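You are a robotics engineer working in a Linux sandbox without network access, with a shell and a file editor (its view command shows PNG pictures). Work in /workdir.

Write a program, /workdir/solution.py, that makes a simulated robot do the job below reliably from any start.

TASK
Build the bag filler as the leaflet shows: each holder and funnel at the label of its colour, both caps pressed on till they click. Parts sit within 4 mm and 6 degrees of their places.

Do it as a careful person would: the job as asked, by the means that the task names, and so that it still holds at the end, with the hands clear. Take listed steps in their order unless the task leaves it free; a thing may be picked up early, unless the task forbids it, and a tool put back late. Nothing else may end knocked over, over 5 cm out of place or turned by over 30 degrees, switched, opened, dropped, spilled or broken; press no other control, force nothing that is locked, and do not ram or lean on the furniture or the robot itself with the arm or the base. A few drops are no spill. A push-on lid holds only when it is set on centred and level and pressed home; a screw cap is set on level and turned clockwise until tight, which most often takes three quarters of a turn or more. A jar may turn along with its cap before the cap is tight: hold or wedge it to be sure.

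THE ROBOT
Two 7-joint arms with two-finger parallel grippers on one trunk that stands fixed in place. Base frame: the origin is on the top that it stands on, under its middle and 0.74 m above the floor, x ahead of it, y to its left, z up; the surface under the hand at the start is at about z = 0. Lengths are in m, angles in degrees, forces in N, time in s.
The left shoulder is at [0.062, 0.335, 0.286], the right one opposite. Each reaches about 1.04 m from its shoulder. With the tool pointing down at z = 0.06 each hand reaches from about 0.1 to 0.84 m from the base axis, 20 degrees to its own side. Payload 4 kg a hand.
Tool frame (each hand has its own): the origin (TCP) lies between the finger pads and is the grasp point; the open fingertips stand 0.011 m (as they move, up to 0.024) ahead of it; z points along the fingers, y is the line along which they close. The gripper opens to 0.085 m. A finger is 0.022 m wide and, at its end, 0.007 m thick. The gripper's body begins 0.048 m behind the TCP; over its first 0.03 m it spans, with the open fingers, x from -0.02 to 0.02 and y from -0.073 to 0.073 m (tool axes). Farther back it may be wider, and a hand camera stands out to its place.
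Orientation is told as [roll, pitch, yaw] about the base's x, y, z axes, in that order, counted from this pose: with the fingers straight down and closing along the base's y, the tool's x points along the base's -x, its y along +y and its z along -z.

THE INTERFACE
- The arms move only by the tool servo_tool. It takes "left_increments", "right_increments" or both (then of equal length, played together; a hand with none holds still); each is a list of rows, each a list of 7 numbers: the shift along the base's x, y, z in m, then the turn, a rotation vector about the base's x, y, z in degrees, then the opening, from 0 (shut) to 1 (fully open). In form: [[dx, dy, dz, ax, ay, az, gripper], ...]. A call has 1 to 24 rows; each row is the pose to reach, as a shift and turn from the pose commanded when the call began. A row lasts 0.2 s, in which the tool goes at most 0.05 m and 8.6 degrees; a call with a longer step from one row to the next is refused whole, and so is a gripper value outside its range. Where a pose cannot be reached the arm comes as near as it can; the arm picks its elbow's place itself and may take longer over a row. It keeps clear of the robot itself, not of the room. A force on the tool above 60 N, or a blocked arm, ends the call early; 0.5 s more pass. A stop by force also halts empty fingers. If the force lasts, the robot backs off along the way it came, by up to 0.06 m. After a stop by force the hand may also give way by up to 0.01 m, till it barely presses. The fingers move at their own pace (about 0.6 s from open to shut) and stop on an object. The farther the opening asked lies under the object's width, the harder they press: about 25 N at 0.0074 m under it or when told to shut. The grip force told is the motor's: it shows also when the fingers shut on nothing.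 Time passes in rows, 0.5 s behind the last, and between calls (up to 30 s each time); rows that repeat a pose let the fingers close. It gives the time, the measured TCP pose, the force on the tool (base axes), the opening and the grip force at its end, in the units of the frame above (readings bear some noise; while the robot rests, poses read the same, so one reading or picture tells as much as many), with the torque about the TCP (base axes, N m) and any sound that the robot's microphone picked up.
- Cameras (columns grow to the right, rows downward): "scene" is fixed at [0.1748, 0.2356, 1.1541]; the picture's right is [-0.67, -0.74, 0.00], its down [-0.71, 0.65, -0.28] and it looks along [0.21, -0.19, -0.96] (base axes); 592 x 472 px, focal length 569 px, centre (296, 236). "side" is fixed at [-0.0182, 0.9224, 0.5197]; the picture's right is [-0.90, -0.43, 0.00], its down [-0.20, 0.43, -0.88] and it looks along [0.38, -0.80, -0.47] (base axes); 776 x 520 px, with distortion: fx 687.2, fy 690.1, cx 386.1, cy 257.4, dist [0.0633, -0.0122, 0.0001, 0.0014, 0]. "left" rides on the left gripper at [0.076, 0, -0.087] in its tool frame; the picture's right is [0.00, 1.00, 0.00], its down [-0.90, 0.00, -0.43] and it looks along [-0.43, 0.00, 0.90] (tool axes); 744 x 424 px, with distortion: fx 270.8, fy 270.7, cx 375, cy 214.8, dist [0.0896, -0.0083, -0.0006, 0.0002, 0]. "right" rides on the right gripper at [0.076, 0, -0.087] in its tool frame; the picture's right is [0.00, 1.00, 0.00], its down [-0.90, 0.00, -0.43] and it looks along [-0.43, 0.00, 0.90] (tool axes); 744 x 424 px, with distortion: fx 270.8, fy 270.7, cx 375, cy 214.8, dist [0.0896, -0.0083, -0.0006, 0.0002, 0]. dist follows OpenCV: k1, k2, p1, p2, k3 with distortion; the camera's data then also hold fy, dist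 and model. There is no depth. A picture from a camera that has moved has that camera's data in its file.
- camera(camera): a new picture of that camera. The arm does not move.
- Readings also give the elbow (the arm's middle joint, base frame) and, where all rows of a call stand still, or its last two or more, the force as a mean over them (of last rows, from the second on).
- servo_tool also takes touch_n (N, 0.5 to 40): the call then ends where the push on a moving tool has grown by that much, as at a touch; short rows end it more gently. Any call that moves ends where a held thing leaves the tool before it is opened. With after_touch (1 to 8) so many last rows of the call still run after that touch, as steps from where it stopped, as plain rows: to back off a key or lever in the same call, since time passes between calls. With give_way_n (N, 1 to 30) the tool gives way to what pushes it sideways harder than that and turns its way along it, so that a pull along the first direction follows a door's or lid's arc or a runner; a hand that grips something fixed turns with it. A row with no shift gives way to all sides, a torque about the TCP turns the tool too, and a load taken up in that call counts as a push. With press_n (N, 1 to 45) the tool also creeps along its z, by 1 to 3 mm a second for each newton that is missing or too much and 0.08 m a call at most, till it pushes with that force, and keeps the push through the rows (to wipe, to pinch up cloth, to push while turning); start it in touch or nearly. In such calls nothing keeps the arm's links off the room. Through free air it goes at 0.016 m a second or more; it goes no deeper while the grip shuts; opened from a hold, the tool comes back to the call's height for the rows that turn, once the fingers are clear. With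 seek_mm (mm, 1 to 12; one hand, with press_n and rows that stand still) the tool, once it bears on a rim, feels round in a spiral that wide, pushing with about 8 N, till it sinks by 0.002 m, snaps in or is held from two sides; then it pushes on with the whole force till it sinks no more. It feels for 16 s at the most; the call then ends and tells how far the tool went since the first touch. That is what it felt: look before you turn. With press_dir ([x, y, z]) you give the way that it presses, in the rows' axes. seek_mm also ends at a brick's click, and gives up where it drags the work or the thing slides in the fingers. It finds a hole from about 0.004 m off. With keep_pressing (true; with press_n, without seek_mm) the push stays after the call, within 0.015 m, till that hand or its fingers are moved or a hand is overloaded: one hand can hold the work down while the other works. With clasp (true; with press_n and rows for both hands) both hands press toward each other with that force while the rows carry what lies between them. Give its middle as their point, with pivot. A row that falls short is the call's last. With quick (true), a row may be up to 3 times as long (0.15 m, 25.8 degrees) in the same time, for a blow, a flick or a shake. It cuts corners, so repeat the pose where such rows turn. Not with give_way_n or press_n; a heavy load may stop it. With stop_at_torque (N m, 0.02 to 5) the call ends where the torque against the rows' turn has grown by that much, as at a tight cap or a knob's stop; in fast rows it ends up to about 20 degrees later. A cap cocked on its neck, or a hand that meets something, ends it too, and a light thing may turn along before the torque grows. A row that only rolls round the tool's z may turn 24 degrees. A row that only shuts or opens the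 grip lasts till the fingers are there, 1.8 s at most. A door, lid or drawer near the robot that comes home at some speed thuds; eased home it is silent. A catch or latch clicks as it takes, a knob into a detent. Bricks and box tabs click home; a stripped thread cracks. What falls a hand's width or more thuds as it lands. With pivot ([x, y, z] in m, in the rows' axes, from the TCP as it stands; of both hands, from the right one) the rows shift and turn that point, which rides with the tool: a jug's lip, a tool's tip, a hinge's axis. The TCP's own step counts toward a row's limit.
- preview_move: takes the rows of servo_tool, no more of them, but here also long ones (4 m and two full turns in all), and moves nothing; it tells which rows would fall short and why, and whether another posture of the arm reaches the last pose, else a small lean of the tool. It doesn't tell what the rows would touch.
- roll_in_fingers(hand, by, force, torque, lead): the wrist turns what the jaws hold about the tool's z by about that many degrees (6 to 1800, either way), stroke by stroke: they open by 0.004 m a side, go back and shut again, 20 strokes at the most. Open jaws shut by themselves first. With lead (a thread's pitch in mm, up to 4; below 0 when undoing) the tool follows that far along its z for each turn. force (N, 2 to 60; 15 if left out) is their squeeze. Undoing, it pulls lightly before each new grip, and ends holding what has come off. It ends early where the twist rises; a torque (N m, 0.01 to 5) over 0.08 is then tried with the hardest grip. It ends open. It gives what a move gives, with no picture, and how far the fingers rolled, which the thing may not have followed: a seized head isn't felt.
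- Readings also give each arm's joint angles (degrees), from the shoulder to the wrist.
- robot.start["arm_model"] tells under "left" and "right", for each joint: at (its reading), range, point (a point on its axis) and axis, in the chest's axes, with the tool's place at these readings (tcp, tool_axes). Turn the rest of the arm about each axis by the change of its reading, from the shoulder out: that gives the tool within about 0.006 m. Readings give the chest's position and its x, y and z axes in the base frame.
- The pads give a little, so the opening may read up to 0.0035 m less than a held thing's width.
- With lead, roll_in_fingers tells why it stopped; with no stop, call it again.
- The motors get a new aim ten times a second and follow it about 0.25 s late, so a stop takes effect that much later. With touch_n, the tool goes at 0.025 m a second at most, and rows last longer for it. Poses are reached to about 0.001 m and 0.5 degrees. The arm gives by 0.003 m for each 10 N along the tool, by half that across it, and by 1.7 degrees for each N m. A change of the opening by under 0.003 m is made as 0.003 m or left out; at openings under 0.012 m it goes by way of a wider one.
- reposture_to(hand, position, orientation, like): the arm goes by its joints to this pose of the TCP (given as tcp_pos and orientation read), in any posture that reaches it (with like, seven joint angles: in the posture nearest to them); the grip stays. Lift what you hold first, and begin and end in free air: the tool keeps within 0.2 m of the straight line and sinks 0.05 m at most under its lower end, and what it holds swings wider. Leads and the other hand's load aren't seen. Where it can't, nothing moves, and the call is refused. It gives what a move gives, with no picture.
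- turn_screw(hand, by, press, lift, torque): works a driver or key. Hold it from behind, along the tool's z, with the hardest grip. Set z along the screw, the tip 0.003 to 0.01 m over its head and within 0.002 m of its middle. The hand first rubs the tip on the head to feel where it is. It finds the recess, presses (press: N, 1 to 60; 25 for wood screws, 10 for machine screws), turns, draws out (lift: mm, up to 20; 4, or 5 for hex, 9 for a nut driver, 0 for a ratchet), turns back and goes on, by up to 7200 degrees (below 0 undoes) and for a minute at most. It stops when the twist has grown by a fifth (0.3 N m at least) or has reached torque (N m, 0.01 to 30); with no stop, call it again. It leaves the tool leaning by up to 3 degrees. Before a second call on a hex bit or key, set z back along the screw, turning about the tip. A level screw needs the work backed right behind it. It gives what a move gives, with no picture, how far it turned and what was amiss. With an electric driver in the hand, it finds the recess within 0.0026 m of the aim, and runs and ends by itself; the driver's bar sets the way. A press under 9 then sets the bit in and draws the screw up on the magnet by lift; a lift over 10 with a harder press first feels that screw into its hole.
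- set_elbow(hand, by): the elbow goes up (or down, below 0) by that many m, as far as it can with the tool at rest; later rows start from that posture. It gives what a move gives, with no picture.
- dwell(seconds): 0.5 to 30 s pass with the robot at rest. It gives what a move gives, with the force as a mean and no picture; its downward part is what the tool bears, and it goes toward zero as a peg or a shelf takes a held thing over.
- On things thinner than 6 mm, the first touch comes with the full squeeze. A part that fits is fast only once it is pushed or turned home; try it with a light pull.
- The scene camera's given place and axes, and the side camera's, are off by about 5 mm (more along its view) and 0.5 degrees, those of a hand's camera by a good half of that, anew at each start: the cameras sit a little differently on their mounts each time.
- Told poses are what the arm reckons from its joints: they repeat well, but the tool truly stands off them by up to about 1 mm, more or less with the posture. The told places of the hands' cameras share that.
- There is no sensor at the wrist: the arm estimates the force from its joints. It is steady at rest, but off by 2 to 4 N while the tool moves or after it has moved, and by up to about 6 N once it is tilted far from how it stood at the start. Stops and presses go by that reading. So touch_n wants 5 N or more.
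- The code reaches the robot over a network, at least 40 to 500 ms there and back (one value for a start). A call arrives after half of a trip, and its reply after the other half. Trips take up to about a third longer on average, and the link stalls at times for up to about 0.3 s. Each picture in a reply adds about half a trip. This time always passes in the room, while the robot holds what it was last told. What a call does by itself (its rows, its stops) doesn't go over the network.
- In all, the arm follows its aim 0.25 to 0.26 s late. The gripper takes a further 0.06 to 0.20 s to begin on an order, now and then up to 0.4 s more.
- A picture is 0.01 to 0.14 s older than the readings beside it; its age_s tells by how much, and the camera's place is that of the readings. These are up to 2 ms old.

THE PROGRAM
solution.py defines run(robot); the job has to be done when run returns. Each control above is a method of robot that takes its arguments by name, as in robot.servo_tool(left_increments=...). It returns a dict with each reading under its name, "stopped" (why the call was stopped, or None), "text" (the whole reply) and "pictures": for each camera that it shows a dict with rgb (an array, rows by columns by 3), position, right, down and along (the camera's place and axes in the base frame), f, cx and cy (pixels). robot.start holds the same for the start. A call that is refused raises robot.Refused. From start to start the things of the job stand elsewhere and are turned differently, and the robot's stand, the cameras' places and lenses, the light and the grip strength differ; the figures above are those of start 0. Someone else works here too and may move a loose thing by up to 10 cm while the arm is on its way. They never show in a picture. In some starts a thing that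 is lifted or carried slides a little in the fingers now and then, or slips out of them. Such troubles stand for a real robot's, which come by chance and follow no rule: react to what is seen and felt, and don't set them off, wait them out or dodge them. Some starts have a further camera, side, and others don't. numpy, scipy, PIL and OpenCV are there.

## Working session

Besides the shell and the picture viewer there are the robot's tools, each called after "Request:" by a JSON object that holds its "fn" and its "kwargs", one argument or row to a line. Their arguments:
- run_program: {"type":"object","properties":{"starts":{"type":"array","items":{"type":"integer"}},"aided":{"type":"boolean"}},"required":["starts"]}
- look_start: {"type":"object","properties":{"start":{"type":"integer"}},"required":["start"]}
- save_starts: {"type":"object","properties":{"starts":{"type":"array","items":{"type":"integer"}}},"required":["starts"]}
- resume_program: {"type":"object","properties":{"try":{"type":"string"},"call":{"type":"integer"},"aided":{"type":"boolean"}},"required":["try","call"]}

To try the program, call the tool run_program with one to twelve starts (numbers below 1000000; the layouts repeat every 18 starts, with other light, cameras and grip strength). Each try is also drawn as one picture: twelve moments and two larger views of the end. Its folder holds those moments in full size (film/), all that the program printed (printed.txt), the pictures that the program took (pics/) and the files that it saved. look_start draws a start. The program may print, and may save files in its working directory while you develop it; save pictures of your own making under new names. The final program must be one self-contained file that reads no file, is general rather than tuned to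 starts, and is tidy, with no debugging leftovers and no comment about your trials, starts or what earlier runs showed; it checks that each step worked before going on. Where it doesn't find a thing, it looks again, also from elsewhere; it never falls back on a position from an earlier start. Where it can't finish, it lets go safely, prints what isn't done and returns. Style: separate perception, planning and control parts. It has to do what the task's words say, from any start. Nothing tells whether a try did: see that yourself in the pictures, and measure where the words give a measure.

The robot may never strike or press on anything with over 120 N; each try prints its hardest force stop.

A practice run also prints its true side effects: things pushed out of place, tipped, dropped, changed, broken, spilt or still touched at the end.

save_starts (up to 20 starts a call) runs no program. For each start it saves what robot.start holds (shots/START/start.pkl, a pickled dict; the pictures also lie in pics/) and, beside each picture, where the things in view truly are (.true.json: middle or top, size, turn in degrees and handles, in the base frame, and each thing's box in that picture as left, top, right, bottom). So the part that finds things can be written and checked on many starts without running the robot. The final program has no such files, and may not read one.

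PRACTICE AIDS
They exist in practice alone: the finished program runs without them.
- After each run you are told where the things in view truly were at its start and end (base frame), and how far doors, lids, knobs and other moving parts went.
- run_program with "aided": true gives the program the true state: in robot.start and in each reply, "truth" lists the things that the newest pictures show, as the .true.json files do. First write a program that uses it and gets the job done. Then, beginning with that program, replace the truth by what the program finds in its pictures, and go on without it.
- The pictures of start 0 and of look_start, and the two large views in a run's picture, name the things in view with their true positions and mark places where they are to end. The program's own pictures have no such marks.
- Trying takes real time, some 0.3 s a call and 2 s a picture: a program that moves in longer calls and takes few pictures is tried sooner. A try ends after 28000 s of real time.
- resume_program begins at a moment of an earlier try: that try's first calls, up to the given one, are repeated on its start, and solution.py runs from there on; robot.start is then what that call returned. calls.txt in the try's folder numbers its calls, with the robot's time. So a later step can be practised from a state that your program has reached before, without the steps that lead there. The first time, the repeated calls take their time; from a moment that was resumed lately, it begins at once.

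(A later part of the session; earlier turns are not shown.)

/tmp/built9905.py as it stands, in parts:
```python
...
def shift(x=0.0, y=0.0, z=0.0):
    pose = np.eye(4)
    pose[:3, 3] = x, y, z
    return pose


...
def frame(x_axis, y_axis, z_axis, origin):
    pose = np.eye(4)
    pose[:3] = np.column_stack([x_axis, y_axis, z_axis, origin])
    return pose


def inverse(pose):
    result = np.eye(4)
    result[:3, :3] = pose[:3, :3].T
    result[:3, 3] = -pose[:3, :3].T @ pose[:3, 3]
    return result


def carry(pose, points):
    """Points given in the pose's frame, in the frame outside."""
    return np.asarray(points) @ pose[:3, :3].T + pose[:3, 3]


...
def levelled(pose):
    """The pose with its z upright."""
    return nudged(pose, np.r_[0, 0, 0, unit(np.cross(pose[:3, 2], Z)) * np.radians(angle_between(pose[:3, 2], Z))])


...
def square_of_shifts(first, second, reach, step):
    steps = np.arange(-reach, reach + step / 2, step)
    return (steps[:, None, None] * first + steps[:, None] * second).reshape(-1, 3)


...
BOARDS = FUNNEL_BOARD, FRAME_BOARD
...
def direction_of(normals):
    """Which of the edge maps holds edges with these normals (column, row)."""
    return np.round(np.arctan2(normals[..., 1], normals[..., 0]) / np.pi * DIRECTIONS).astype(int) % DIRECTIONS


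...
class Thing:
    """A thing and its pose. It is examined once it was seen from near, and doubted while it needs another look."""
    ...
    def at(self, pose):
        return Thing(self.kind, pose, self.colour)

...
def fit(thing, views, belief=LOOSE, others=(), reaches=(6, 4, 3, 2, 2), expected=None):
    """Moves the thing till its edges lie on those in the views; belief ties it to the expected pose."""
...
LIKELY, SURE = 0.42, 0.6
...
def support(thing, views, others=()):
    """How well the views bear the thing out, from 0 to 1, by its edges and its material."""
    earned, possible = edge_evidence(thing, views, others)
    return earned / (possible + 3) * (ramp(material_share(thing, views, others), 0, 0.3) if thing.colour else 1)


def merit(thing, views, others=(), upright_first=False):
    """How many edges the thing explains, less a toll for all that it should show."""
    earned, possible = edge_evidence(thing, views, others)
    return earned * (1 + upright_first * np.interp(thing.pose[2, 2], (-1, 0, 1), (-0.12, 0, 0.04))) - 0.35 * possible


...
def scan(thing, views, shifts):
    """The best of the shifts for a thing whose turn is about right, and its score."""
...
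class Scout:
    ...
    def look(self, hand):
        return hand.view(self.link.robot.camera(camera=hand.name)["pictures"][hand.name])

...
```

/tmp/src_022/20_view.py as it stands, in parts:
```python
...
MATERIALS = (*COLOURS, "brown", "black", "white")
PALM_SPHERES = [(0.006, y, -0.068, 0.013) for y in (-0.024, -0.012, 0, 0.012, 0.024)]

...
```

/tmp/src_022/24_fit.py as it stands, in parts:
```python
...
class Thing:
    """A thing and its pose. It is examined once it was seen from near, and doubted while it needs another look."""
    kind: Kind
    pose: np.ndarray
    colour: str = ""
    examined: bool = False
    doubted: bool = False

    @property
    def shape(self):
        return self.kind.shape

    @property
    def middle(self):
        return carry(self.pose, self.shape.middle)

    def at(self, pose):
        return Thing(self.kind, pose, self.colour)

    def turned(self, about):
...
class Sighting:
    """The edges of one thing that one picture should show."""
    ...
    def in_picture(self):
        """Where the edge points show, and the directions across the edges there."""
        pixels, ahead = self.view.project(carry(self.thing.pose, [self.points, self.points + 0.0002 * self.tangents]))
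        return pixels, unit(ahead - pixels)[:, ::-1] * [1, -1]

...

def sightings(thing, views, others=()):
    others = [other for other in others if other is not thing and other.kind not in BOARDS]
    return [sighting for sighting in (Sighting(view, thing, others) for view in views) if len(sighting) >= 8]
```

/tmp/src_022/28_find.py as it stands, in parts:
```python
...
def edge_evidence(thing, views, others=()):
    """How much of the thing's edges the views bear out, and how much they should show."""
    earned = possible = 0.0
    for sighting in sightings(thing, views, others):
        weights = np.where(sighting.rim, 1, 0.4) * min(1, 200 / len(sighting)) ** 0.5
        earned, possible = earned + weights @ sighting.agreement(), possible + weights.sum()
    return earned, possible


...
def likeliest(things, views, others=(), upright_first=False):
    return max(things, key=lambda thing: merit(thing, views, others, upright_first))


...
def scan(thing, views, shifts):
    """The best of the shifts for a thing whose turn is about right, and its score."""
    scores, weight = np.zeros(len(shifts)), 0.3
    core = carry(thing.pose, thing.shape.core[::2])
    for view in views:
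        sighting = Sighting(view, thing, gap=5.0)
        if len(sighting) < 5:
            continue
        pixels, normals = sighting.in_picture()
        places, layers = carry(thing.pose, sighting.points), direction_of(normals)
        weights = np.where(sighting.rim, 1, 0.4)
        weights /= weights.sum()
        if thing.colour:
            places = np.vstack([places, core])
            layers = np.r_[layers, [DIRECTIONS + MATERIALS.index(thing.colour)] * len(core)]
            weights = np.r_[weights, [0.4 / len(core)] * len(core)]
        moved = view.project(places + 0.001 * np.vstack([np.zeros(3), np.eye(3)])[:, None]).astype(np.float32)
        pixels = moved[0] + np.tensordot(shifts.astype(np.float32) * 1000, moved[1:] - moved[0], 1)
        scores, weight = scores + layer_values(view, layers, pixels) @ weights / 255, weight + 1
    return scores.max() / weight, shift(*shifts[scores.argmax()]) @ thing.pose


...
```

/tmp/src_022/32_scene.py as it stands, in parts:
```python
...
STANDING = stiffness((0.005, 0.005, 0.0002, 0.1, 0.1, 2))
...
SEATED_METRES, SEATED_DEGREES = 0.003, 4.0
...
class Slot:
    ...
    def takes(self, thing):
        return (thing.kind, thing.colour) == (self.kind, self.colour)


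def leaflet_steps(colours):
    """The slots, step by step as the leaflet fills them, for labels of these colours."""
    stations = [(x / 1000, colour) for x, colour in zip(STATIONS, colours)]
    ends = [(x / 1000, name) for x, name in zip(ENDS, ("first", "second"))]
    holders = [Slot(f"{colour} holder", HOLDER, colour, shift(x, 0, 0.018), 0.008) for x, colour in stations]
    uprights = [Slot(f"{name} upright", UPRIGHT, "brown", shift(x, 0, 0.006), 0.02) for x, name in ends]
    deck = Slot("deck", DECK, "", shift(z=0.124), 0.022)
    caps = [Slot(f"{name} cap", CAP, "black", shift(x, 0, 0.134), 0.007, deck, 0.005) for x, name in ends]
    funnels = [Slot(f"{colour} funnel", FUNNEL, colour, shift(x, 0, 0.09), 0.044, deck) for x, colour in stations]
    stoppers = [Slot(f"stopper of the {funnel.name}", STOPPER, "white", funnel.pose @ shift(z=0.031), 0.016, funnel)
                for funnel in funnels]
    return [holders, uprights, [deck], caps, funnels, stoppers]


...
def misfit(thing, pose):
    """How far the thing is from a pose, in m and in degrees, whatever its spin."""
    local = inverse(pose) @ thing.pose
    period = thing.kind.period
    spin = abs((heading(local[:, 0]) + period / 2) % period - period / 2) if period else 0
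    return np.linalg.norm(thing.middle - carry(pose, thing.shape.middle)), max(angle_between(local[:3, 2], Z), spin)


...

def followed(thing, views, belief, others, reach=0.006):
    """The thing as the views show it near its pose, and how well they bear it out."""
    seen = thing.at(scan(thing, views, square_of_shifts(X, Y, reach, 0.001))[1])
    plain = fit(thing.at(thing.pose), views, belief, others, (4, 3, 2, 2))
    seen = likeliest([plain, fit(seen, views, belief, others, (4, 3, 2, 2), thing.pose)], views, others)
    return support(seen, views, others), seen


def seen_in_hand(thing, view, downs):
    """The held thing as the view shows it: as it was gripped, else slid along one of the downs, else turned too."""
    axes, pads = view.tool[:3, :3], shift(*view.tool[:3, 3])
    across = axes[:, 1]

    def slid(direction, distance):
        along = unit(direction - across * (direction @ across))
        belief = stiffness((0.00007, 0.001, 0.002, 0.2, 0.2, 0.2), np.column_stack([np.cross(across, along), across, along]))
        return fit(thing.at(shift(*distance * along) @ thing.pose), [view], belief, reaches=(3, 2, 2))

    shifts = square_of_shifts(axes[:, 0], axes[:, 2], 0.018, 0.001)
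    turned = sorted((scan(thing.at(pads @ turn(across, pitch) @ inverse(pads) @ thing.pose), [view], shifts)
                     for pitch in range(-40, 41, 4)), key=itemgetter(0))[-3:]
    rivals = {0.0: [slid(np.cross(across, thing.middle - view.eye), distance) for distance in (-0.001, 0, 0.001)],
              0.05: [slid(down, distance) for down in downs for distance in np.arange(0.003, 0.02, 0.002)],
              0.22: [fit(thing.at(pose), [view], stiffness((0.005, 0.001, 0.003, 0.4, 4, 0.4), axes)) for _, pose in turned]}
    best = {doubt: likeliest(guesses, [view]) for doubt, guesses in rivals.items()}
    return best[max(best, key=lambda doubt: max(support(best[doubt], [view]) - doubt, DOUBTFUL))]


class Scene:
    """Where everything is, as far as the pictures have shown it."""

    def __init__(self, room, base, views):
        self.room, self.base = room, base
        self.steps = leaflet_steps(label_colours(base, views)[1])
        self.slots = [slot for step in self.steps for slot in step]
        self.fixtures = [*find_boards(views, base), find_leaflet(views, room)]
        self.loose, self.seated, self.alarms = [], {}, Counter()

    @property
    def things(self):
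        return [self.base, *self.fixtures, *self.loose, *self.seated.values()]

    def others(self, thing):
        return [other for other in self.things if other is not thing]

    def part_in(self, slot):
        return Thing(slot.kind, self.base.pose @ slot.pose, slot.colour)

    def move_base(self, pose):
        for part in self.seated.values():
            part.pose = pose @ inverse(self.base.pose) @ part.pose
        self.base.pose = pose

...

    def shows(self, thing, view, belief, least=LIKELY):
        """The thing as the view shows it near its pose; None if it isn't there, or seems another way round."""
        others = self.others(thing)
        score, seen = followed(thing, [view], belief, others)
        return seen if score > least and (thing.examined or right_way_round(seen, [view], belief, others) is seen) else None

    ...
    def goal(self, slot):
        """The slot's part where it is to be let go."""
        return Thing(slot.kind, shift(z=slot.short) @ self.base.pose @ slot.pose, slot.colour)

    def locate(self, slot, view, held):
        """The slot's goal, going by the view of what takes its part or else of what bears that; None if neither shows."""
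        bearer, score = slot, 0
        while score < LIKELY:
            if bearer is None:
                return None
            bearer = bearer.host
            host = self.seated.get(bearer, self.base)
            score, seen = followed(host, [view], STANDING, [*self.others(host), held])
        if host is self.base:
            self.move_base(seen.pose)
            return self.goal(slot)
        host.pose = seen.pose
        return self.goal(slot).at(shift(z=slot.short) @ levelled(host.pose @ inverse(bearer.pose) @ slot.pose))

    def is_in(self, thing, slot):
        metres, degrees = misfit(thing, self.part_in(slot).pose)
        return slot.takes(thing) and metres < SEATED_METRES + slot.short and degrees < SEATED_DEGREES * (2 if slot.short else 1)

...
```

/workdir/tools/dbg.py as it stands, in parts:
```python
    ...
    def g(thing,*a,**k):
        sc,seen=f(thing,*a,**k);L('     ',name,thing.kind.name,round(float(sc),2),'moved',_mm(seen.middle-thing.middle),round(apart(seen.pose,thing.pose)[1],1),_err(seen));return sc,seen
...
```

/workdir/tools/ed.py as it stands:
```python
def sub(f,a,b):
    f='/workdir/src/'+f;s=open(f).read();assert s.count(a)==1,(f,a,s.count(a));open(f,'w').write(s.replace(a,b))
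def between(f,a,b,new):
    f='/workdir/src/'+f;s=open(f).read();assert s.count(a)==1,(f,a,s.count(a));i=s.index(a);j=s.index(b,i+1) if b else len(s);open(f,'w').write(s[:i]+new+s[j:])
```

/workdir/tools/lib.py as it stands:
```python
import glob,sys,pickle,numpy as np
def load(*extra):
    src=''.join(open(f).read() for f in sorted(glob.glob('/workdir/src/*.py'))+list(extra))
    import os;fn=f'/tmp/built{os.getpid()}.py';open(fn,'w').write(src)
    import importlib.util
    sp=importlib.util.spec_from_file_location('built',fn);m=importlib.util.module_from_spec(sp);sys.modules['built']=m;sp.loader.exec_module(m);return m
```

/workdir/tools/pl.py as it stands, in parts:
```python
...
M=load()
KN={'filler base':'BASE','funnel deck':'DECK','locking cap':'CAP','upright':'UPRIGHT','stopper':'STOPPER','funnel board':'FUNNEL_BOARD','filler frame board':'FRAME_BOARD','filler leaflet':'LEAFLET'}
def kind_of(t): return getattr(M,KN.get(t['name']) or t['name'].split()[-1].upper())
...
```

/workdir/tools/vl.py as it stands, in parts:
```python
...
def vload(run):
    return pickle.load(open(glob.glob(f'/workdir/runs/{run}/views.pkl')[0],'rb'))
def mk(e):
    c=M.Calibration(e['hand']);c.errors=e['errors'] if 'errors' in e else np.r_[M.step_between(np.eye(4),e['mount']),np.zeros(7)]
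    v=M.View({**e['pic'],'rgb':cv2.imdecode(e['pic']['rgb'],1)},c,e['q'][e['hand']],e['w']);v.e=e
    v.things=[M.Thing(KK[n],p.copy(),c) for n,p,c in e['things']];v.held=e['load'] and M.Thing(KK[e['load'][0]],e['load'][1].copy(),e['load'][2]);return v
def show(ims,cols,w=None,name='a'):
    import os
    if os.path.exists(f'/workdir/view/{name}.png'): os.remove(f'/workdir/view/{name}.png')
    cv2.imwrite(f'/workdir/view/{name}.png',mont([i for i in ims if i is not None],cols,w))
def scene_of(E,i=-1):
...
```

```bash
cd /workdir/tools && export OMP_NUM_THREADS=1 && cat > t_b.py <<'E'
from vl import *
E=vload('023_start37');ims=[]
for i in (133,135,125,163):
    v=mk(E[i]);im=v.rgb[...,::-1].copy();im=(255*(im/255)**0.6).astype('uint8')
    c,_=cv2.findContours(v.open_pixels,cv2.RETR_LIST,cv2.CHAIN_APPROX_NONE);cv2.drawContours(im,c,-1,(0,0,255),1);ims.append(im[200:])
    print(E[i]['w'],E[i]['errors'][:6].round(4))
show(ims,1)
E
python3 t_b.py; sed -n 1,140p ../src/40_kin.py
```

```text
0.0582 [-0.0014  0.0017 -0.0007 -0.0041 -0.0031  0.0028]
0.0582 [-0.0014  0.0017 -0.0007 -0.0041 -0.0031  0.0028]
0.0784 [-0.0014  0.0017 -0.0007 -0.0041 -0.0031  0.0028]
0.0384 [-0.0014  0.0017 -0.0007 -0.0041 -0.0031  0.0028]

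# ======================================================================================================
# Planning: the arm's kinematics and its room
# ======================================================================================================

HANDS = ("left", "right")
TOOL_DOWN = np.diag([-1.0, 1.0, -1.0, 1.0])
CAMERA_MOUNT = frame(Y, unit(np.array([-0.903, 0, -0.429])), unit(np.array([-0.429, 0, 0.903])), (0.076, 0, -0.087))
FULL_OPENING = 0.085
UPPER_ARM, FOREARM, WRIST_TO_TCP = 0.4208, 0.3143, 0.3095
JOINT_LOW = np.array([-172, -123, -125, 10, -172, 5, -172])
JOINT_HIGH = np.array([172, 123, 125, 144, 172, 115, 172])
JOINT_RESERVE = np.array([6, 4, 6, 1.5, 6, 4, 6])
STEEPEST_SLOPE, DEEPEST_GRAZE = 2.0, -0.015
SWIVELS = (-75, -55, -40, -25, 0, 25, 40, 55, 75)


def fingertip_lead(opening):
    """How far the fingertips stand ahead of the TCP: the fingers swing on links as they close."""
    return np.sqrt(0.0575 ** 2 - (opening / 2 - 0.0057) ** 2) - 0.0328


def finger_spheres(opening):
    """The pads of both fingers as rows of x, y, z and radius in the tool frame."""
    tip, inner = fingertip_lead(opening), opening / 2
    return np.array([(x, side * (inner + radius), tip - back, radius)
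                     for side in (-1, 1)
                     for back, radius in ((0.003, 0.0037), (0.011, 0.0045), (0.02, 0.0055), (0.031, 0.007))
                     for x in (radius - 0.0115, 0, 0.0115 - radius)])


def finger_corners(opening):
    return np.array([(x, side * (opening / 2 + out), fingertip_lead(opening), 0)
                     for side in (-1, 1) for out in (0, 0.007) for x in (-0.011, 0.011)])


def hand_spheres(opening):
    """The gripper behind its pads, with the wrist and the cameras."""
    tip, inner = fingertip_lead(opening), opening / 2
    knuckle = 0.063 - 0.012 * (1 - opening / FULL_OPENING)
    links = [(inner + 0.009, tip - 0.045, 0.012), (inner + 0.022, tip - 0.052, 0.011),
             ((inner + 0.022 + knuckle) / 2, tip - 0.073, 0.012), (knuckle, tip - 0.094, 0.013),
             (inner / 2 + 0.011, tip / 2 - 0.063, 0.013), (0.035, -0.085, 0.018)]
    rows = [(x, side * y, z, radius) for y, z, radius in links for side in (-1, 1) for x in (-0.007, 0.007)]
    rows += [(0, 0, -0.087, 0.024), (0, 0, -0.11, 0.043), (0, 0, -0.145, 0.048), (0, 0, -0.185, 0.048),
             (0, 0, -0.225, 0.046), (0, 0, -0.265, 0.046),
             (0.082, 0, -0.098, 0.023), (0.052, 0, -0.112, 0.015), (-0.038, 0, -0.103, 0.022),
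             (0.057, -0.027, -0.158, 0.026), (0.057, 0, -0.158, 0.026), (0.057, 0.027, -0.158, 0.026)]
    return np.array(rows)


def gripper_spheres(opening):
    return np.vstack([finger_spheres(opening), hand_spheres(opening)])


def spheres_at(poses, spheres):
    """The spheres' middles for each of the poses."""
    return spheres[:, :3] @ poses[:, :3, :3].transpose(0, 2, 1) + poses[:, None, :3, 3]


def sphere_gaps(solids, poses, spheres):
    """For each pose, the least gap between the spheres and the solids."""
    return (distance_to(solids, spheres_at(np.asarray(poses), spheres)) - spheres[:, 3]).min(1)


class Kinematics:
    """One arm. Postures are rows of seven joint angles, as the robot reads them."""

    LINK_RADII = np.array([0.052, 0.052, 0.052, 0.055, 0.055, 0.05, 0.046, 0.045, 0.045, 0.045])

    def __init__(self, hand):
        side = 1 if hand == "left" else -1
        self.shoulder = np.array([0.06, 0.33 * side, 0.2859])
        self.signs = np.array([-side, 1, side, 1, side, 1, side])
        self.offsets = [self.shoulder, 0 * X, 0.0118 * side * Y, UPPER_ARM * Z, -0.0128 * side * Y,
                        FOREARM * Z, -0.0003 * side * Y]
        self.column = cylinder(0.05, (0, 0.33), *self.shoulder[:2])

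    def chain(self, postures):
        """Tool poses, and a point on and the direction of each joint's axis."""
        angles = np.radians(np.atleast_2d(postures) * self.signs)
        count = len(angles)
        axes, place = np.tile(np.eye(3), (count, 1, 1)), np.zeros((count, 3))
        points, directions = np.zeros((2, count, 7, 3))
        for joint, offset in enumerate(self.offsets):
            about, first, second = (1, 2, 0) if joint % 2 else (2, 0, 1)
            place = place + axes @ offset
            points[:, joint], directions[:, joint] = place, axes[:, :, about] * self.signs[joint]
            cos, sin = np.cos(angles[:, joint, None]), np.sin(angles[:, joint, None])
            a, b = axes[:, :, first].copy(), axes[:, :, second].copy()
            axes[:, :, first], axes[:, :, second] = cos * a + sin * b, cos * b - sin * a
        tools = np.tile(np.eye(4), (count, 1, 1))
        tools[:, :3, :3] = axes * [-1, -1, 1]
        tools[:, :3, 3] = place + WRIST_TO_TCP * axes[:, :, 2]
        return tools, points, directions

    def tool(self, posture):
        return self.chain(posture)[0][0]

    def links(self, postures):
        """Tool poses, and the middles of the spheres that cover the arm from the shoulder to the wrist."""
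        tools, points, directions = self.chain(postures)
        shoulder, elbow, wrist = points[:, 1], points[:, 3], points[:, 5]
        spheres = [shoulder + share * (elbow - shoulder) for share in (0.25, 0.5, 0.75)]
        spheres += [elbow + side * directions[:, 3] for side in (-0.022, 0.022)]
        spheres += [elbow + share * (wrist - elbow) for share in (0.25, 0.5, 0.75)]
        spheres += [wrist + side * directions[:, 5] for side in (-0.015, 0.015)]
        return tools, np.stack(spheres, 1)

    def follow(self, postures, goal, steps=6):
        """Where the arm ends when it takes the tool straight to the goal with the least joint motion."""
        postures = np.array(np.atleast_2d(postures), float)
        for left in list(range(steps, 0, -1)) + [1, 1, 1]:
            tools, points, directions = self.chain(postures)
            miss = np.hstack([goal[..., :3, 3] - tools[:, :3, 3], Rotation.from_matrix(
                goal[..., :3, :3] @ tools[:, :3, :3].transpose(0, 2, 1)).as_rotvec()])
            jacobian = np.concatenate([np.cross(directions, tools[:, None, :3, 3] - points), directions], 2)
            weights = np.linalg.solve(jacobian.transpose(0, 2, 1) @ jacobian + 1e-5 * np.eye(6), miss[..., None])
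            postures += np.degrees(np.clip(jacobian @ weights / left, -0.5, 0.5))[..., 0]
        return postures, (np.linalg.norm(miss, axis=1) < 0.001) & in_range(postures)

    def track(self, posture, poses):
        """The postures in which the arm takes the tool through closely spaced poses, as far as it gets."""
        postures = []
        for pose in poses:
            posture, good = self.follow(posture, pose, steps=1)
            if not good[0]:
                break
            postures.append(posture[0])
        return np.reshape(postures, (-1, 7))

    def postures(self, goal, swivels=SWIVELS):
        """Postures within the joints' ranges that put the tool at the goal, for some swivels of the elbow."""
        to_wrist = goal[:3, 3] - WRIST_TO_TCP * goal[:3, 2] - self.shoulder
        span = np.linalg.norm(to_wrist)
        if not 0.23 < span < 0.735:
            return np.zeros((0, 7))
        bend = np.arccos((span ** 2 - UPPER_ARM ** 2 - FOREARM ** 2) / (2 * UPPER_ARM * FOREARM))
        along = (span ** 2 + UPPER_ARM ** 2 - FOREARM ** 2) / (2 * span)
        aside = unit(np.cross(Z, to_wrist))
```

View /workdir/view/a.png

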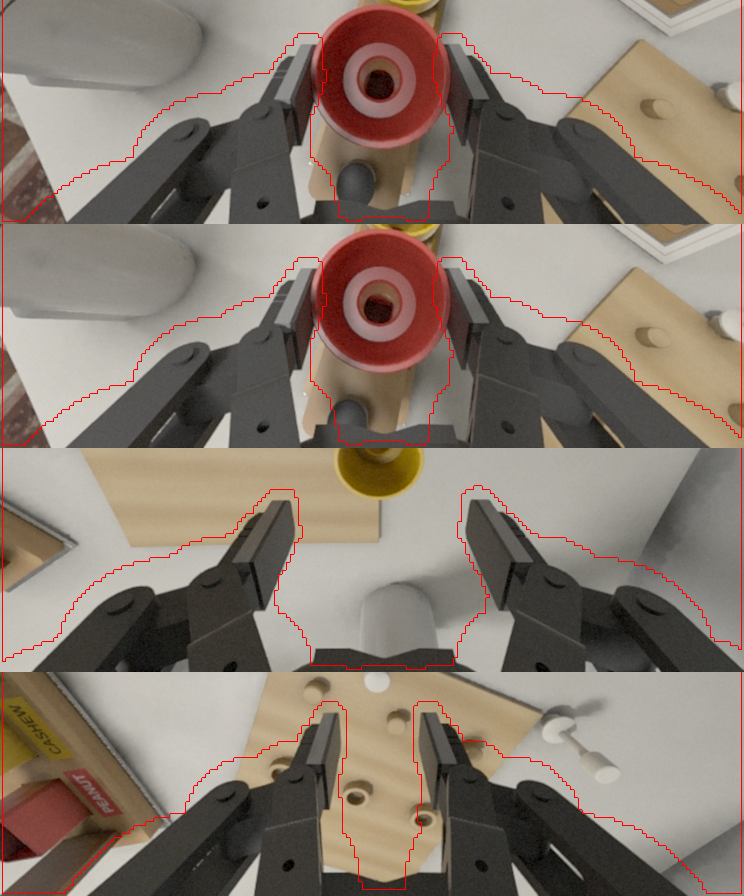

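```bash
cd /workdir && export OMP_NUM_THREADS=1 && python3 - <<'E'
import sys;sys.path.insert(0,'/workdir/tools')
from ed import *
sub('20_view.py','(0.006, y, -0.068, 0.013)','(0.006, y, -0.0635, 0.013)')
between('32_scene.py','def followed(','def seen_in_hand','''def followed(thing, views, belief, others, reach=0.006, riders=()):
    """The thing as the views show it near its pose, and how well they bear it out. Those of the others that are
    riders move with it, and have a say in how far it has moved."""
    def joint_merit(guess):
        moved = [guess, *(rider.at(guess.pose @ inverse(thing.pose) @ rider.pose) for rider in riders)]
        return sum(merit(part, views, moved + [other for other in others if other not in riders]) for part in moved)

    shifted = thing.at(scan(thing, views, square_of_shifts(X, Y, reach, 0.001))[1])
    guesses = [fit(guess, views, belief, others, (4, 3, 2, 2), thing.pose) for guess in (thing.at(thing.pose), shifted)]
    seen = max(guesses, key=joint_merit)
    return support(seen, views, others), seen


''')
between('32_scene.py','    def locate(self','    def is_in(','''    def locate(self, slot, view, held):
        """The slot's goal, going by the view of what takes its part or else of what bears that; None if none shows."""
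        bearer, score = slot, 0
        while score < LIKELY:
            if bearer is None:
                return None
            bearer = bearer.host
            host = self.seated.get(bearer, self.base)
            riders = [part for part in (self.base, *self.seated.values()) if part is not host]
            score, seen = followed(host, [view], STANDING, [*self.others(host), held], riders=riders)
        if host is self.base or misfit(seen, host.pose)[0] > SEATED_METRES:
            self.move_base(seen.pose @ inverse(host.pose) @ self.base.pose)
        host.pose = seen.pose
        pose = slot.pose if host is self.base else inverse(bearer.pose) @ slot.pose
        return Thing(slot.kind, shift(z=slot.short) @ levelled(host.pose @ pose), slot.colour)

''')
E
cd tools; python3 t_b.py; cat > t_loc.py <<'E'
"""regression of Scene.locate on logged views: error of the host along the table, old logs"""
from vl import *
import sys
for run in sys.argv[1:]:
    E=vload(run);s=scene_of(E,30);out=[];t0=time.time()
    for i,e in enumerate(E):
        if e['tag']!='_lined_up' or not e['load'] or not e['truth']: continue
        v=mk(e);T=v.things;s.base=T[0];s.fixtures=T[1:4];s.loose=[];s.seated={}
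        for t in T[4:]:
            sl=[x for x in s.slots if x.takes(t) and M.misfit(t,s.part_in(x).pose)[0]<0.012 and x not in s.seated]
            if sl: s.seated[sl[0]]=s.part_in(sl[0])
            else: s.loose.append(t)
        sl=[x for x in s.slots if x.takes(v.held) and x not in s.seated and np.linalg.norm((s.part_in(x).middle-v.held.middle)[:2])<0.012]
        if not sl: continue
        sl=sl[0];host=s.seated.get(sl.host,s.base)
        tr=[t for t in e['truth'] if t['name'] in KN and kind_of(t) is host.kind or t['name'].endswith(' funnel') and host.kind is M.FUNNEL]
        if not tr: continue
        res=[];P=s.base.pose.copy();keep={x:p.pose.copy() for x,p in s.seated.items()}
        for d in ((0,0),(0.005,0),(-0.005,0.002)):
            s.base.pose=P.copy()
            for x in keep: s.seated[x].pose=keep[x].copy()
            s.move_base(P@M.shift(*d));g=s.locate(sl,v,v.held)
            res.append('X' if g is None else '%.1f'%(1000*min(np.linalg.norm((host.middle-t['centre'])[:2]) for t in tr)))
        out.append(f"{sl.kind.name[:3]}{i}:"+'/'.join(res))
    print(run,*out,'%.0fs'%(time.time()-t0),flush=True)
E
python3 t_loc.py 023_start37 023_start33 022_start26
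```

```text
0.0582 [-0.0014  0.0017 -0.0007 -0.0041 -0.0031  0.0028]
0.0582 [-0.0014  0.0017 -0.0007 -0.0041 -0.0031  0.0028]
0.0784 [-0.0014  0.0017 -0.0007 -0.0041 -0.0031  0.0028]
0.0384 [-0.0014  0.0017 -0.0007 -0.0041 -0.0031  0.0028]
023_start37 hol26:0.2/0.2/0.2 hol27:0.1/0.1/0.1 hol49:0.5/0.5/0.5 hol50:0.5/0.5/0.5 hol62:0.7/0.7/0.7 hol63:0.3/0.1/0.2 upr71:0.4/0.4/0.4 upr72:0.3/0.2/0.2 upr76:0.3/0.3/0.3 upr77:0.4/0.4/0.4 dec86:0.4/0.5/0.5 dec87:0.4/0.5/3.3 cap95:0.5/0.5/0.5 cap96:0.2/0.3/0.3 cap100:0.5/0.5/0.5 cap101:0.5/0.5/0.4 fun127:0.4/0.5/1.6 fun128:0.2/0.4/0.3 fun132:1.2/5.4/1.5 fun133:0.3/6.5/2.8 fun134:0.3/5.6/0.8 fun135:0.7/4.6/1.2 fun144:0.8/4.5/3.0 fun145:0.4/4.5/0.5 fun146:3.7/4.7/0.4 fun147:3.0/6.4/0.1 fun156:3.5/3.4/3.7 fun157:1.0/1.9/3.3 sto165:1.0/1.0/1.0 sto166:1.0/0.9/1.0 sto179:0.4/0.4/0.3 sto180:0.4/0.4/0.4 sto188:1.8/1.8/1.9 sto189:2.2/2.2/5.7 32s
023_start33 hol34:0.9/0.9/0.9 hol35:0.9/0.9/0.9 hol39:1.3/1.2/1.3 hol40:1.2/1.2/1.6 hol44:0.6/0.6/0.6 hol45:0.7/0.7/0.7 upr53:1.0/1.0/1.0 upr54:1.0/1.0/1.0 upr58:0.9/0.9/1.0 upr59:0.7/0.7/0.7 dec77:0.7/3.3/4.1 dec78:0.8/5.8/X cap86:0.9/0.9/0.9 cap87:0.8/0.8/0.8 cap100:1.2/1.2/1.2 cap101:0.8/0.8/0.9 fun109:0.8/0.9/0.8 fun110:0.8/0.8/0.8 fun114:0.7/2.5/0.7 fun115:0.7/2.4/0.8 fun119:0.9/1.0/0.6 fun120:1.1/1.2/0.9 sto146:0.6/0.5/0.5 sto147:0.4/0.4/0.4 sto151:0.7/0.8/0.6 sto152:1.4/1.4/1.3 sto261:0.0/1.0/0.1 sto262:0.1/0.8/1.3 24s
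022_start26 hol39:1.0/1.1/1.1 hol40:1.2/1.2/1.2 hol44:2.2/2.2/2.2 hol45:2.0/2.0/2.0 hol49:0.8/0.4/0.2 hol50:0.7/0.7/0.7 upr58:0.7/0.6/0.6 upr59:0.6/0.6/0.6 upr63:1.1/1.1/1.0 upr64:0.8/0.9/1.3 dec73:1.7/1.7/1.7 dec74:0.8/0.9/0.7 cap82:0.6/0.6/0.6 cap83:0.6/0.6/0.6 cap87:1.3/1.3/1.3 cap88:1.6/1.6/1.6 fun102:0.3/0.3/0.4 fun103:0.4/0.2/0.2 fun107:1.0/1.0/1.1 fun108:0.8/0.8/0.8 fun112:0.7/0.6/0.6 fun113:0.6/0.7/0.6 sto121:0.5/1.0/1.0 sto122:0.6/1.5/1.5 sto126:0.7/0.7/0.7 sto127:1.0/1.0/1.1 sto131:0.4/0.4/0.4 sto132:0.4/0.4/0.5 25s
```

View /workdir/view/a.png

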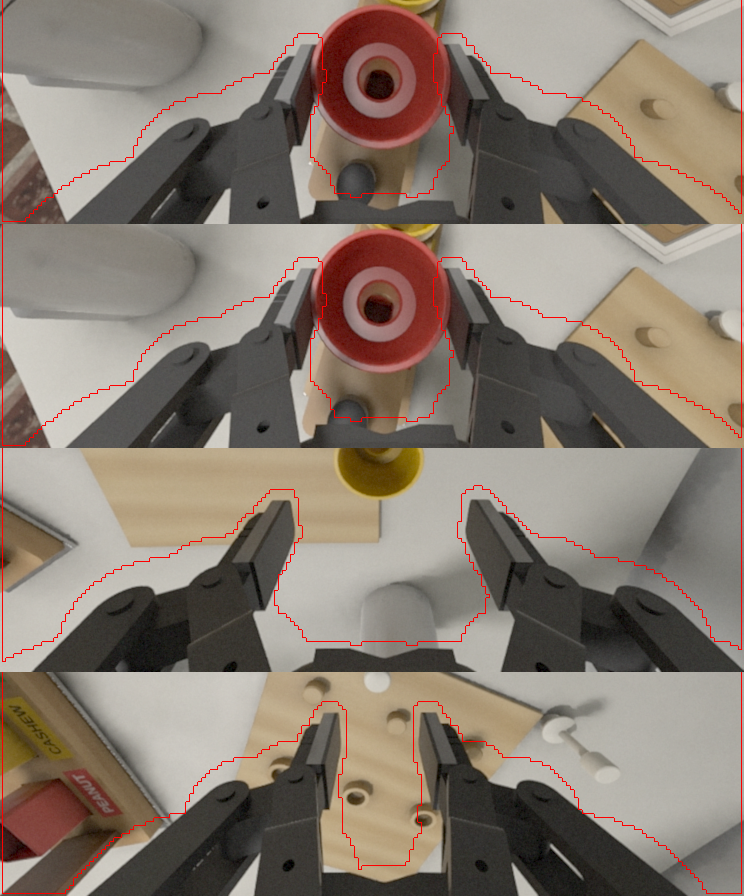

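```bash
cd /workdir && export OMP_NUM_THREADS=1 && python3 - <<'E'
import sys;sys.path.insert(0,'/workdir/tools')
from ed import *
sub('24_fit.py','''    """A thing and its pose. It is examined once it was seen from near, and doubted while it needs another look."""''','''    """A thing and its pose. It is examined once it was seen from near, and doubted while it needs another look.
    Riders are things that move with it; their poses are given in its frame."""''')
sub('24_fit.py','''    doubted: bool = False
''','''    doubted: bool = False
    riders: tuple = ()
''')
sub('24_fit.py','''    def at(self, pose):
        return Thing(self.kind, pose, self.colour)
''','''    @property
    def parts(self):
        return [self, *(rider.at(self.pose @ rider.pose) for rider in self.riders)]

    def at(self, pose):
        return Thing(self.kind, pose, self.colour, riders=self.riders)
''')
between('24_fit.py','def sightings(',None,'''def sightings(thing, views, others=(), gap=3.0, least=8):
    """What each view should show of the thing and of each of its riders, where that is enough to go by."""
    parts = thing.parts
    blockers = [other for other in (*others, *parts) if other.kind not in BOARDS]
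    found = [Sighting(view, part, [other for other in blockers if other is not part], gap)
             for view in views for part in parts]
    return [sighting for sighting in found if len(sighting) >= least]
''')
between('28_find.py','''    core = carry(thing.pose, thing.shape.core[::2])
''','''        weights = np.where(sighting.rim, 1, 0.4)
        weights /=''','''    core = carry(thing.pose, thing.shape.core[::2])
    for sighting in sightings(thing, views, gap=5.0, least=5):
        view, normals = sighting.view, sighting.in_picture()[1]
        places, layers = carry(sighting.thing.pose, sighting.points), direction_of(normals)
''')
between('32_scene.py','def followed(','def seen_in_hand','''def followed(thing, views, belief, others, reach=0.006):
    """The thing as the views show it near its pose, and how well they bear it out."""
    shifted = thing.at(scan(thing, views, square_of_shifts(X, Y, reach, 0.001))[1])
    guesses = [fit(guess, views, belief, others, (4, 3, 2, 2), thing.pose) for guess in (thing.at(thing.pose), shifted)]
    seen = likeliest(guesses, views, others)
    return support(seen, views, others), seen


''')
between('32_scene.py','    def locate(self','    def is_in(','''    def locate(self, slot, view, held):
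        """The slot's goal, going by the view of the whole filler or, for a stopper, of its funnel; None if neither shows."""
        score, filler = followed(self.filler, [view], STANDING, [*self.fixtures, *self.loose, held])
        self.score = score
        if score > LIKELY:
            self.move_base(filler.pose)
        if slot.host:
            host = self.seated[slot.host]
            seen = self.shows(host, view, STANDING, hiding=[held])
            if seen:
                return self.goal(slot).at(levelled(seen.pose @ inverse(slot.host.pose) @ slot.pose))
        return self.goal(slot) if score > LIKELY else None

''')
sub('32_scene.py','''    def shows(self, thing, view, belief, least=LIKELY):''','''    def shows(self, thing, view, belief, least=LIKELY, hiding=()):''')
sub('32_scene.py','''        others = self.others(thing)
        score, seen = followed(thing, [view], belief, others)''','''        others = [*self.others(thing), *hiding]
        score, seen = followed(thing, [view], belief, others)''')
sub('32_scene.py','''    def others(self, thing):''','''    @property
    def filler(self):
        """The base and the parts seated on it, as one thing."""
        return replace(self.base, riders=tuple(Thing(slot.kind, slot.pose, slot.colour) for slot in self.seated))

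    def others(self, thing):''')
sub('32_scene.py','0.007, deck, 0.005)','0.007, short=0.005)')
sub('32_scene.py','0.044, deck)','0.044)')
E
grep -n "def load" -A8 tools/lib.py
cd tools; cat > t_loc.py <<'E'
"""regression of Scene.locate on logged views: miss between goal and held part, against the truth"""
from vl import *
import sys
def mine(t,thing): return kind_of(t) is thing.kind if t['name'] in KN or t['name'].split()[-1] in('holder','funnel') else False
ALL={}
for run in sys.argv[1:]:
    E=vload(run);s=scene_of(E,30);out=[];t0=time.time()
    for i,e in enumerate(E):
        if e['tag']!='_lined_up' or not e['load'] or not e['truth']: continue
        v=mk(e);T=v.things;s.base=T[0];s.fixtures=T[1:4];s.loose=[];s.seated={}
        for t in T[4:]:
            sl=[x for x in s.slots if x.takes(t) and M.misfit(t,s.part_in(x).pose)[0]<0.012 and x not in s.seated]
            if sl: s.seated[sl[0]]=s.part_in(sl[0])
            else: s.loose.append(t)
        sl=[x for x in s.slots if x.takes(v.held) and x not in s.seated and np.linalg.norm((s.part_in(x).middle-v.held.middle)[:2])<(0.08 if x.kind is M.DECK else 0.012)]
        if not sl: continue
        sl=sl[0];want=s.part_in(sl).middle
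        fin=[t for f in E[i:i+12] for t in f['truth'] or [] if mine(t,v.held) and np.linalg.norm(want-t['centre'])<0.004]
        ht=[t for t in e['truth'] if mine(t,v.held) and np.linalg.norm(v.held.middle-t['centre'])<0.02]
        if not fin or not ht: continue
        held=M.seen_in_hand(v.held,v,[-M.Z]);common=held.middle-ht[0]['centre']
        res=[];P=s.base.pose.copy();keep={x:p.pose.copy() for x,p in s.seated.items()}
        for k,d in enumerate(((0,0),(0.005,0),(-0.005,0.002))):
            s.base.pose=P.copy()
            for x in keep: s.seated[x].pose=keep[x].copy()
            s.move_base(P@M.shift(*d));g=s.locate(sl,v,held)
            err=9 if g is None else 1000*np.linalg.norm((g.middle-fin[-1]['centre']-common)[:2]);ALL.setdefault((sl.kind.name,k>0),[]).append(err)
            res.append('X' if g is None else '%.1f'%err)
            if not k: sc=getattr(s,'score',0);ALL.setdefault(('score',0),[]).append(sc)
        if 'X' in res or max(map(float,res))>2.2 or 0<sc<0.5: out.append(f"{sl.kind.name[:3]}{i}:"+'/'.join(res)+'(%.2f)'%sc)
    print(run,*out,'%.0fs'%(time.time()-t0),flush=True)
for k,v in sorted(ALL.items()): print(k,len(v),np.quantile(v,[0,0.1,0.5,0.9,1]).round(2))
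E
R="023_start37 023_start33 022_start26 023_start35 022_start27 022_start28"; python3 t_loc.py $R
```

```text
2:def load(*extra):
3-    src=''.join(open(f).read() for f in sorted(glob.glob('/workdir/src/*.py'))+list(extra))
4-    import os;fn=f'/tmp/built{os.getpid()}.py';open(fn,'w').write(src)
5-    import importlib.util
6-    sp=importlib.util.spec_from_file_location('built',fn);m=importlib.util.module_from_spec(sp);sys.modules['built']=m;sp.loader.exec_module(m);return m
023_start37 73s
023_start33 dec77:0.9/0.4/3.8(0.66) 70s
022_start26 hol39:3.2/3.1/3.1(0.66) hol40:3.1/3.1/3.1(0.70) 81s
023_start35 70s
022_start27 66s
022_start28 dec82:0.9/3.9/1.1(0.70) cap92:2.2/2.3/2.6(0.68) 78s
('cap', False) 24 [0.29 0.37 1.18 1.93 2.24]
('cap', True) 48 [0.28 0.35 1.09 1.9  2.61]
('deck', False) 18 [0.2  0.3  0.69 1.04 1.09]
('deck', True) 36 [0.14 0.3  0.77 1.38 3.93]
('funnel', False) 35 [0.15 0.37 0.74 1.17 1.51]
('funnel', True) 70 [0.14 0.33 0.83 1.27 1.55]
('holder', False) 36 [0.23 0.32 0.61 1.5  3.16]
('holder', True) 72 [0.22 0.35 0.67 1.77 3.12]
('score', 0) 172 [0.56 0.64 0.74 0.81 0.88]
('stopper', False) 36 [0.03 0.12 0.54 1.3  1.48]
('stopper', True) 72 [0.06 0.1  0.54 1.34 1.49]
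('upright', False) 23 [0.1  0.22 0.68 0.96 1.35]
('upright', True) 46 [0.1  0.36 0.88 1.3  1.91]
```

```bash
cd /workdir/tools && export OMP_NUM_THREADS=1 && sed -i "s#glob.glob('/workdir/src/\*.py')#glob.glob(__import__('os').environ.get('SRC','/workdir/src')+'/*.py')#" lib.py && R="023_start37 023_start33 022_start26 023_start35 022_start27 022_start28"; SRC=/tmp/src_022 python3 t_loc.py $R; sed -n '/PLAN call 1[0-9][0-9] .*holder/,+22p' ../runs/022_start26/log.txt | sed -n 1,26p | cut -c1-200
```

```text
023_start37 dec87:0.2/0.2/5.9(0.00) fun127:0.9/1.1/2.3(0.00) fun147:2.5/5.2/1.4(0.00) fun156:3.1/3.2/3.6(0.00) fun157:0.8/1.9/3.2(0.00) sto189:0.1/0.1/3.5(0.00) 29s
023_start33 hol40:0.5/0.5/2.4(0.00) dec77:0.6/5.4/5.1(0.00) dec78:0.1/5.3/6.1(0.00) sto152:0.9/0.8/4.5(0.00) sto262:0.5/0.4/5.2(0.00) 24s
022_start26 hol39:3.2/3.1/3.1(0.00) hol40:3.1/3.1/3.1(0.00) 31s
023_start35 dec91:0.5/1.2/9.5(0.00) dec92:0.3/5.9/6.1(0.00) fun178:1.3/6.0/1.5(0.00) 31s
022_start27 dec93:1.0/0.9/4.6(0.00) sto177:1.2/4.2/4.9(0.00) 28s
022_start28 dec82:0.9/3.9/1.0(0.00) dec83:0.8/4.7/4.3(0.00) 33s
('cap', False) 24 [0.23 0.34 1.14 1.7  2.23]
('cap', True) 48 [0.24 0.28 1.14 1.7  2.15]
('deck', False) 18 [0.07 0.19 0.53 0.95 1.05]
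('deck', True) 36 [0.12 0.35 0.93 5.89 9.49]
('funnel', False) 35 [0.25 0.36 0.81 1.41 3.05]
('funnel', True) 70 [0.11 0.36 0.88 1.58 6.03]
('holder', False) 36 [0.09 0.25 0.72 1.51 3.16]
('holder', True) 72 [0.11 0.23 0.82 1.94 3.12]
('score', 0) 172 [0. 0. 0. 0. 0.]
('stopper', False) 36 [0.08 0.13 0.6  1.31 1.54]
('stopper', True) 72 [0.08 0.14 0.63 1.35 5.22]
('upright', False) 23 [0.07 0.27 0.55 0.92 1.06]
('upright', True) 46 [0.08 0.24 0.55 0.93 1.06]
PLAN call 116 yellow holder [ 0.225 -0.203  0.034] -> yellow holder left grip 0 tilts 0/0 cpu 0 MB 367 real 517
   117 servo r 19  t367 [257.0, -404.2, 216.5] F [0.0, 1.8, -0.7] w 85.3  
   118 repos r 0  t369 [256.8, -404.5, 216.1] F [0.0, 1.6, -1.7] w 85.3  
   119 servo r 8  t371 [257.6, -381.1, 269.9] F [1.2, 1.0, -0.7] w 85.3  
   120 servo l 24  t378 [303.2, -94.6, 184.3] F [-0.8, -0.2, 1.8] w 56.3  
   121 servo l 6  t380 [224.9, -202.8, 131.0] F [-0.6, 2.2, 1.1] w 56.3  
   122 servo l 2  t381 [225.2, -202.6, 131.3] F [-0.8, 1.8, 1.0] w 56.3  
   123 LOOK l view 37 take
      followed holder 0.54 moved [-0.4, 0.3, -0.0] 0.2 err[2.3, 0.6, -0.1] tilt 0.2/0 dyaw 1.3
      followed funnel 0.43 moved [1.0, 2.8, -0.0] 0.0 err[0.8, 2.7, -0.2] tilt 0.0/0
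      followed holder 0.57 moved [2.8, 3.3, -0.0] 0.2 err[2.9, 3.1, -0.0] tilt 0.2/0 dyaw -0.7
      followed stopper 0.52 moved [1.1, 3.3, -0.0] 0.0 err[0.7, 3.4, -0.0] tilt 0.0/0
   124 servo l 2  t384 [225.0, -201.8, 131.5] F [-0.7, 0.8, 1.1] w 56.3  
   125 servo l 16 {'touch_n': 6.0} t388 [224.6, -202.1, 61.1] F [-2.0, -1.2, 1.7] w 56.3  
   126 LOOK l view 38 _grasp
      followed holder 0.42 moved [1.9, -0.4, 0.0] 0.7 err[4.1, 0.2, -0.1] tilt 0.2/0 dyaw 0.7
   127 servo l 2  t391 [224.5, -202.4, 61.5] F [-2.5, -0.5, 0.8] w 36.0  
   128 servo l 4 {'touch_n': 12.0} t393 [224.4, -202.1, 72.7] F [-3.1, -1.6, 0.9] w 36.0  
   129 servo l 3  t394 [226.2, -202.6, 101.3] F [-1.6, 0.8, -0.9] w 36.0  
      lowered mean z 102 -> 97 21 23
   130 servo l 16  t399 [308.7, 2.1, 82.0] F [-2.3, -0.1, 1.6] w 36.0  
   131 repos l 0  t401 [308.7, 2.3, 80.3] F [-1.9, -0.2, 0.9] w 36.0  
   132 servo l 7  t403 [319.5, 75.2, 108.4] F [-2.2, 0.2, 2.4] w 36.0  
PLAN call 145 green holder [ 0.2   -0.302  0.034] -> green holder left grip 0 tilts 30/30 cpu 1 MB 367 real 554
   146 servo l 14  t432 [197.4, -253.2, 116.6] F [0.2, 0.8, 0.4] w 56.0  
   147 servo l 2  t433 [197.6, -252.9, 116.8] F [0.2, 0.8, 0.3] w 56.0  
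```

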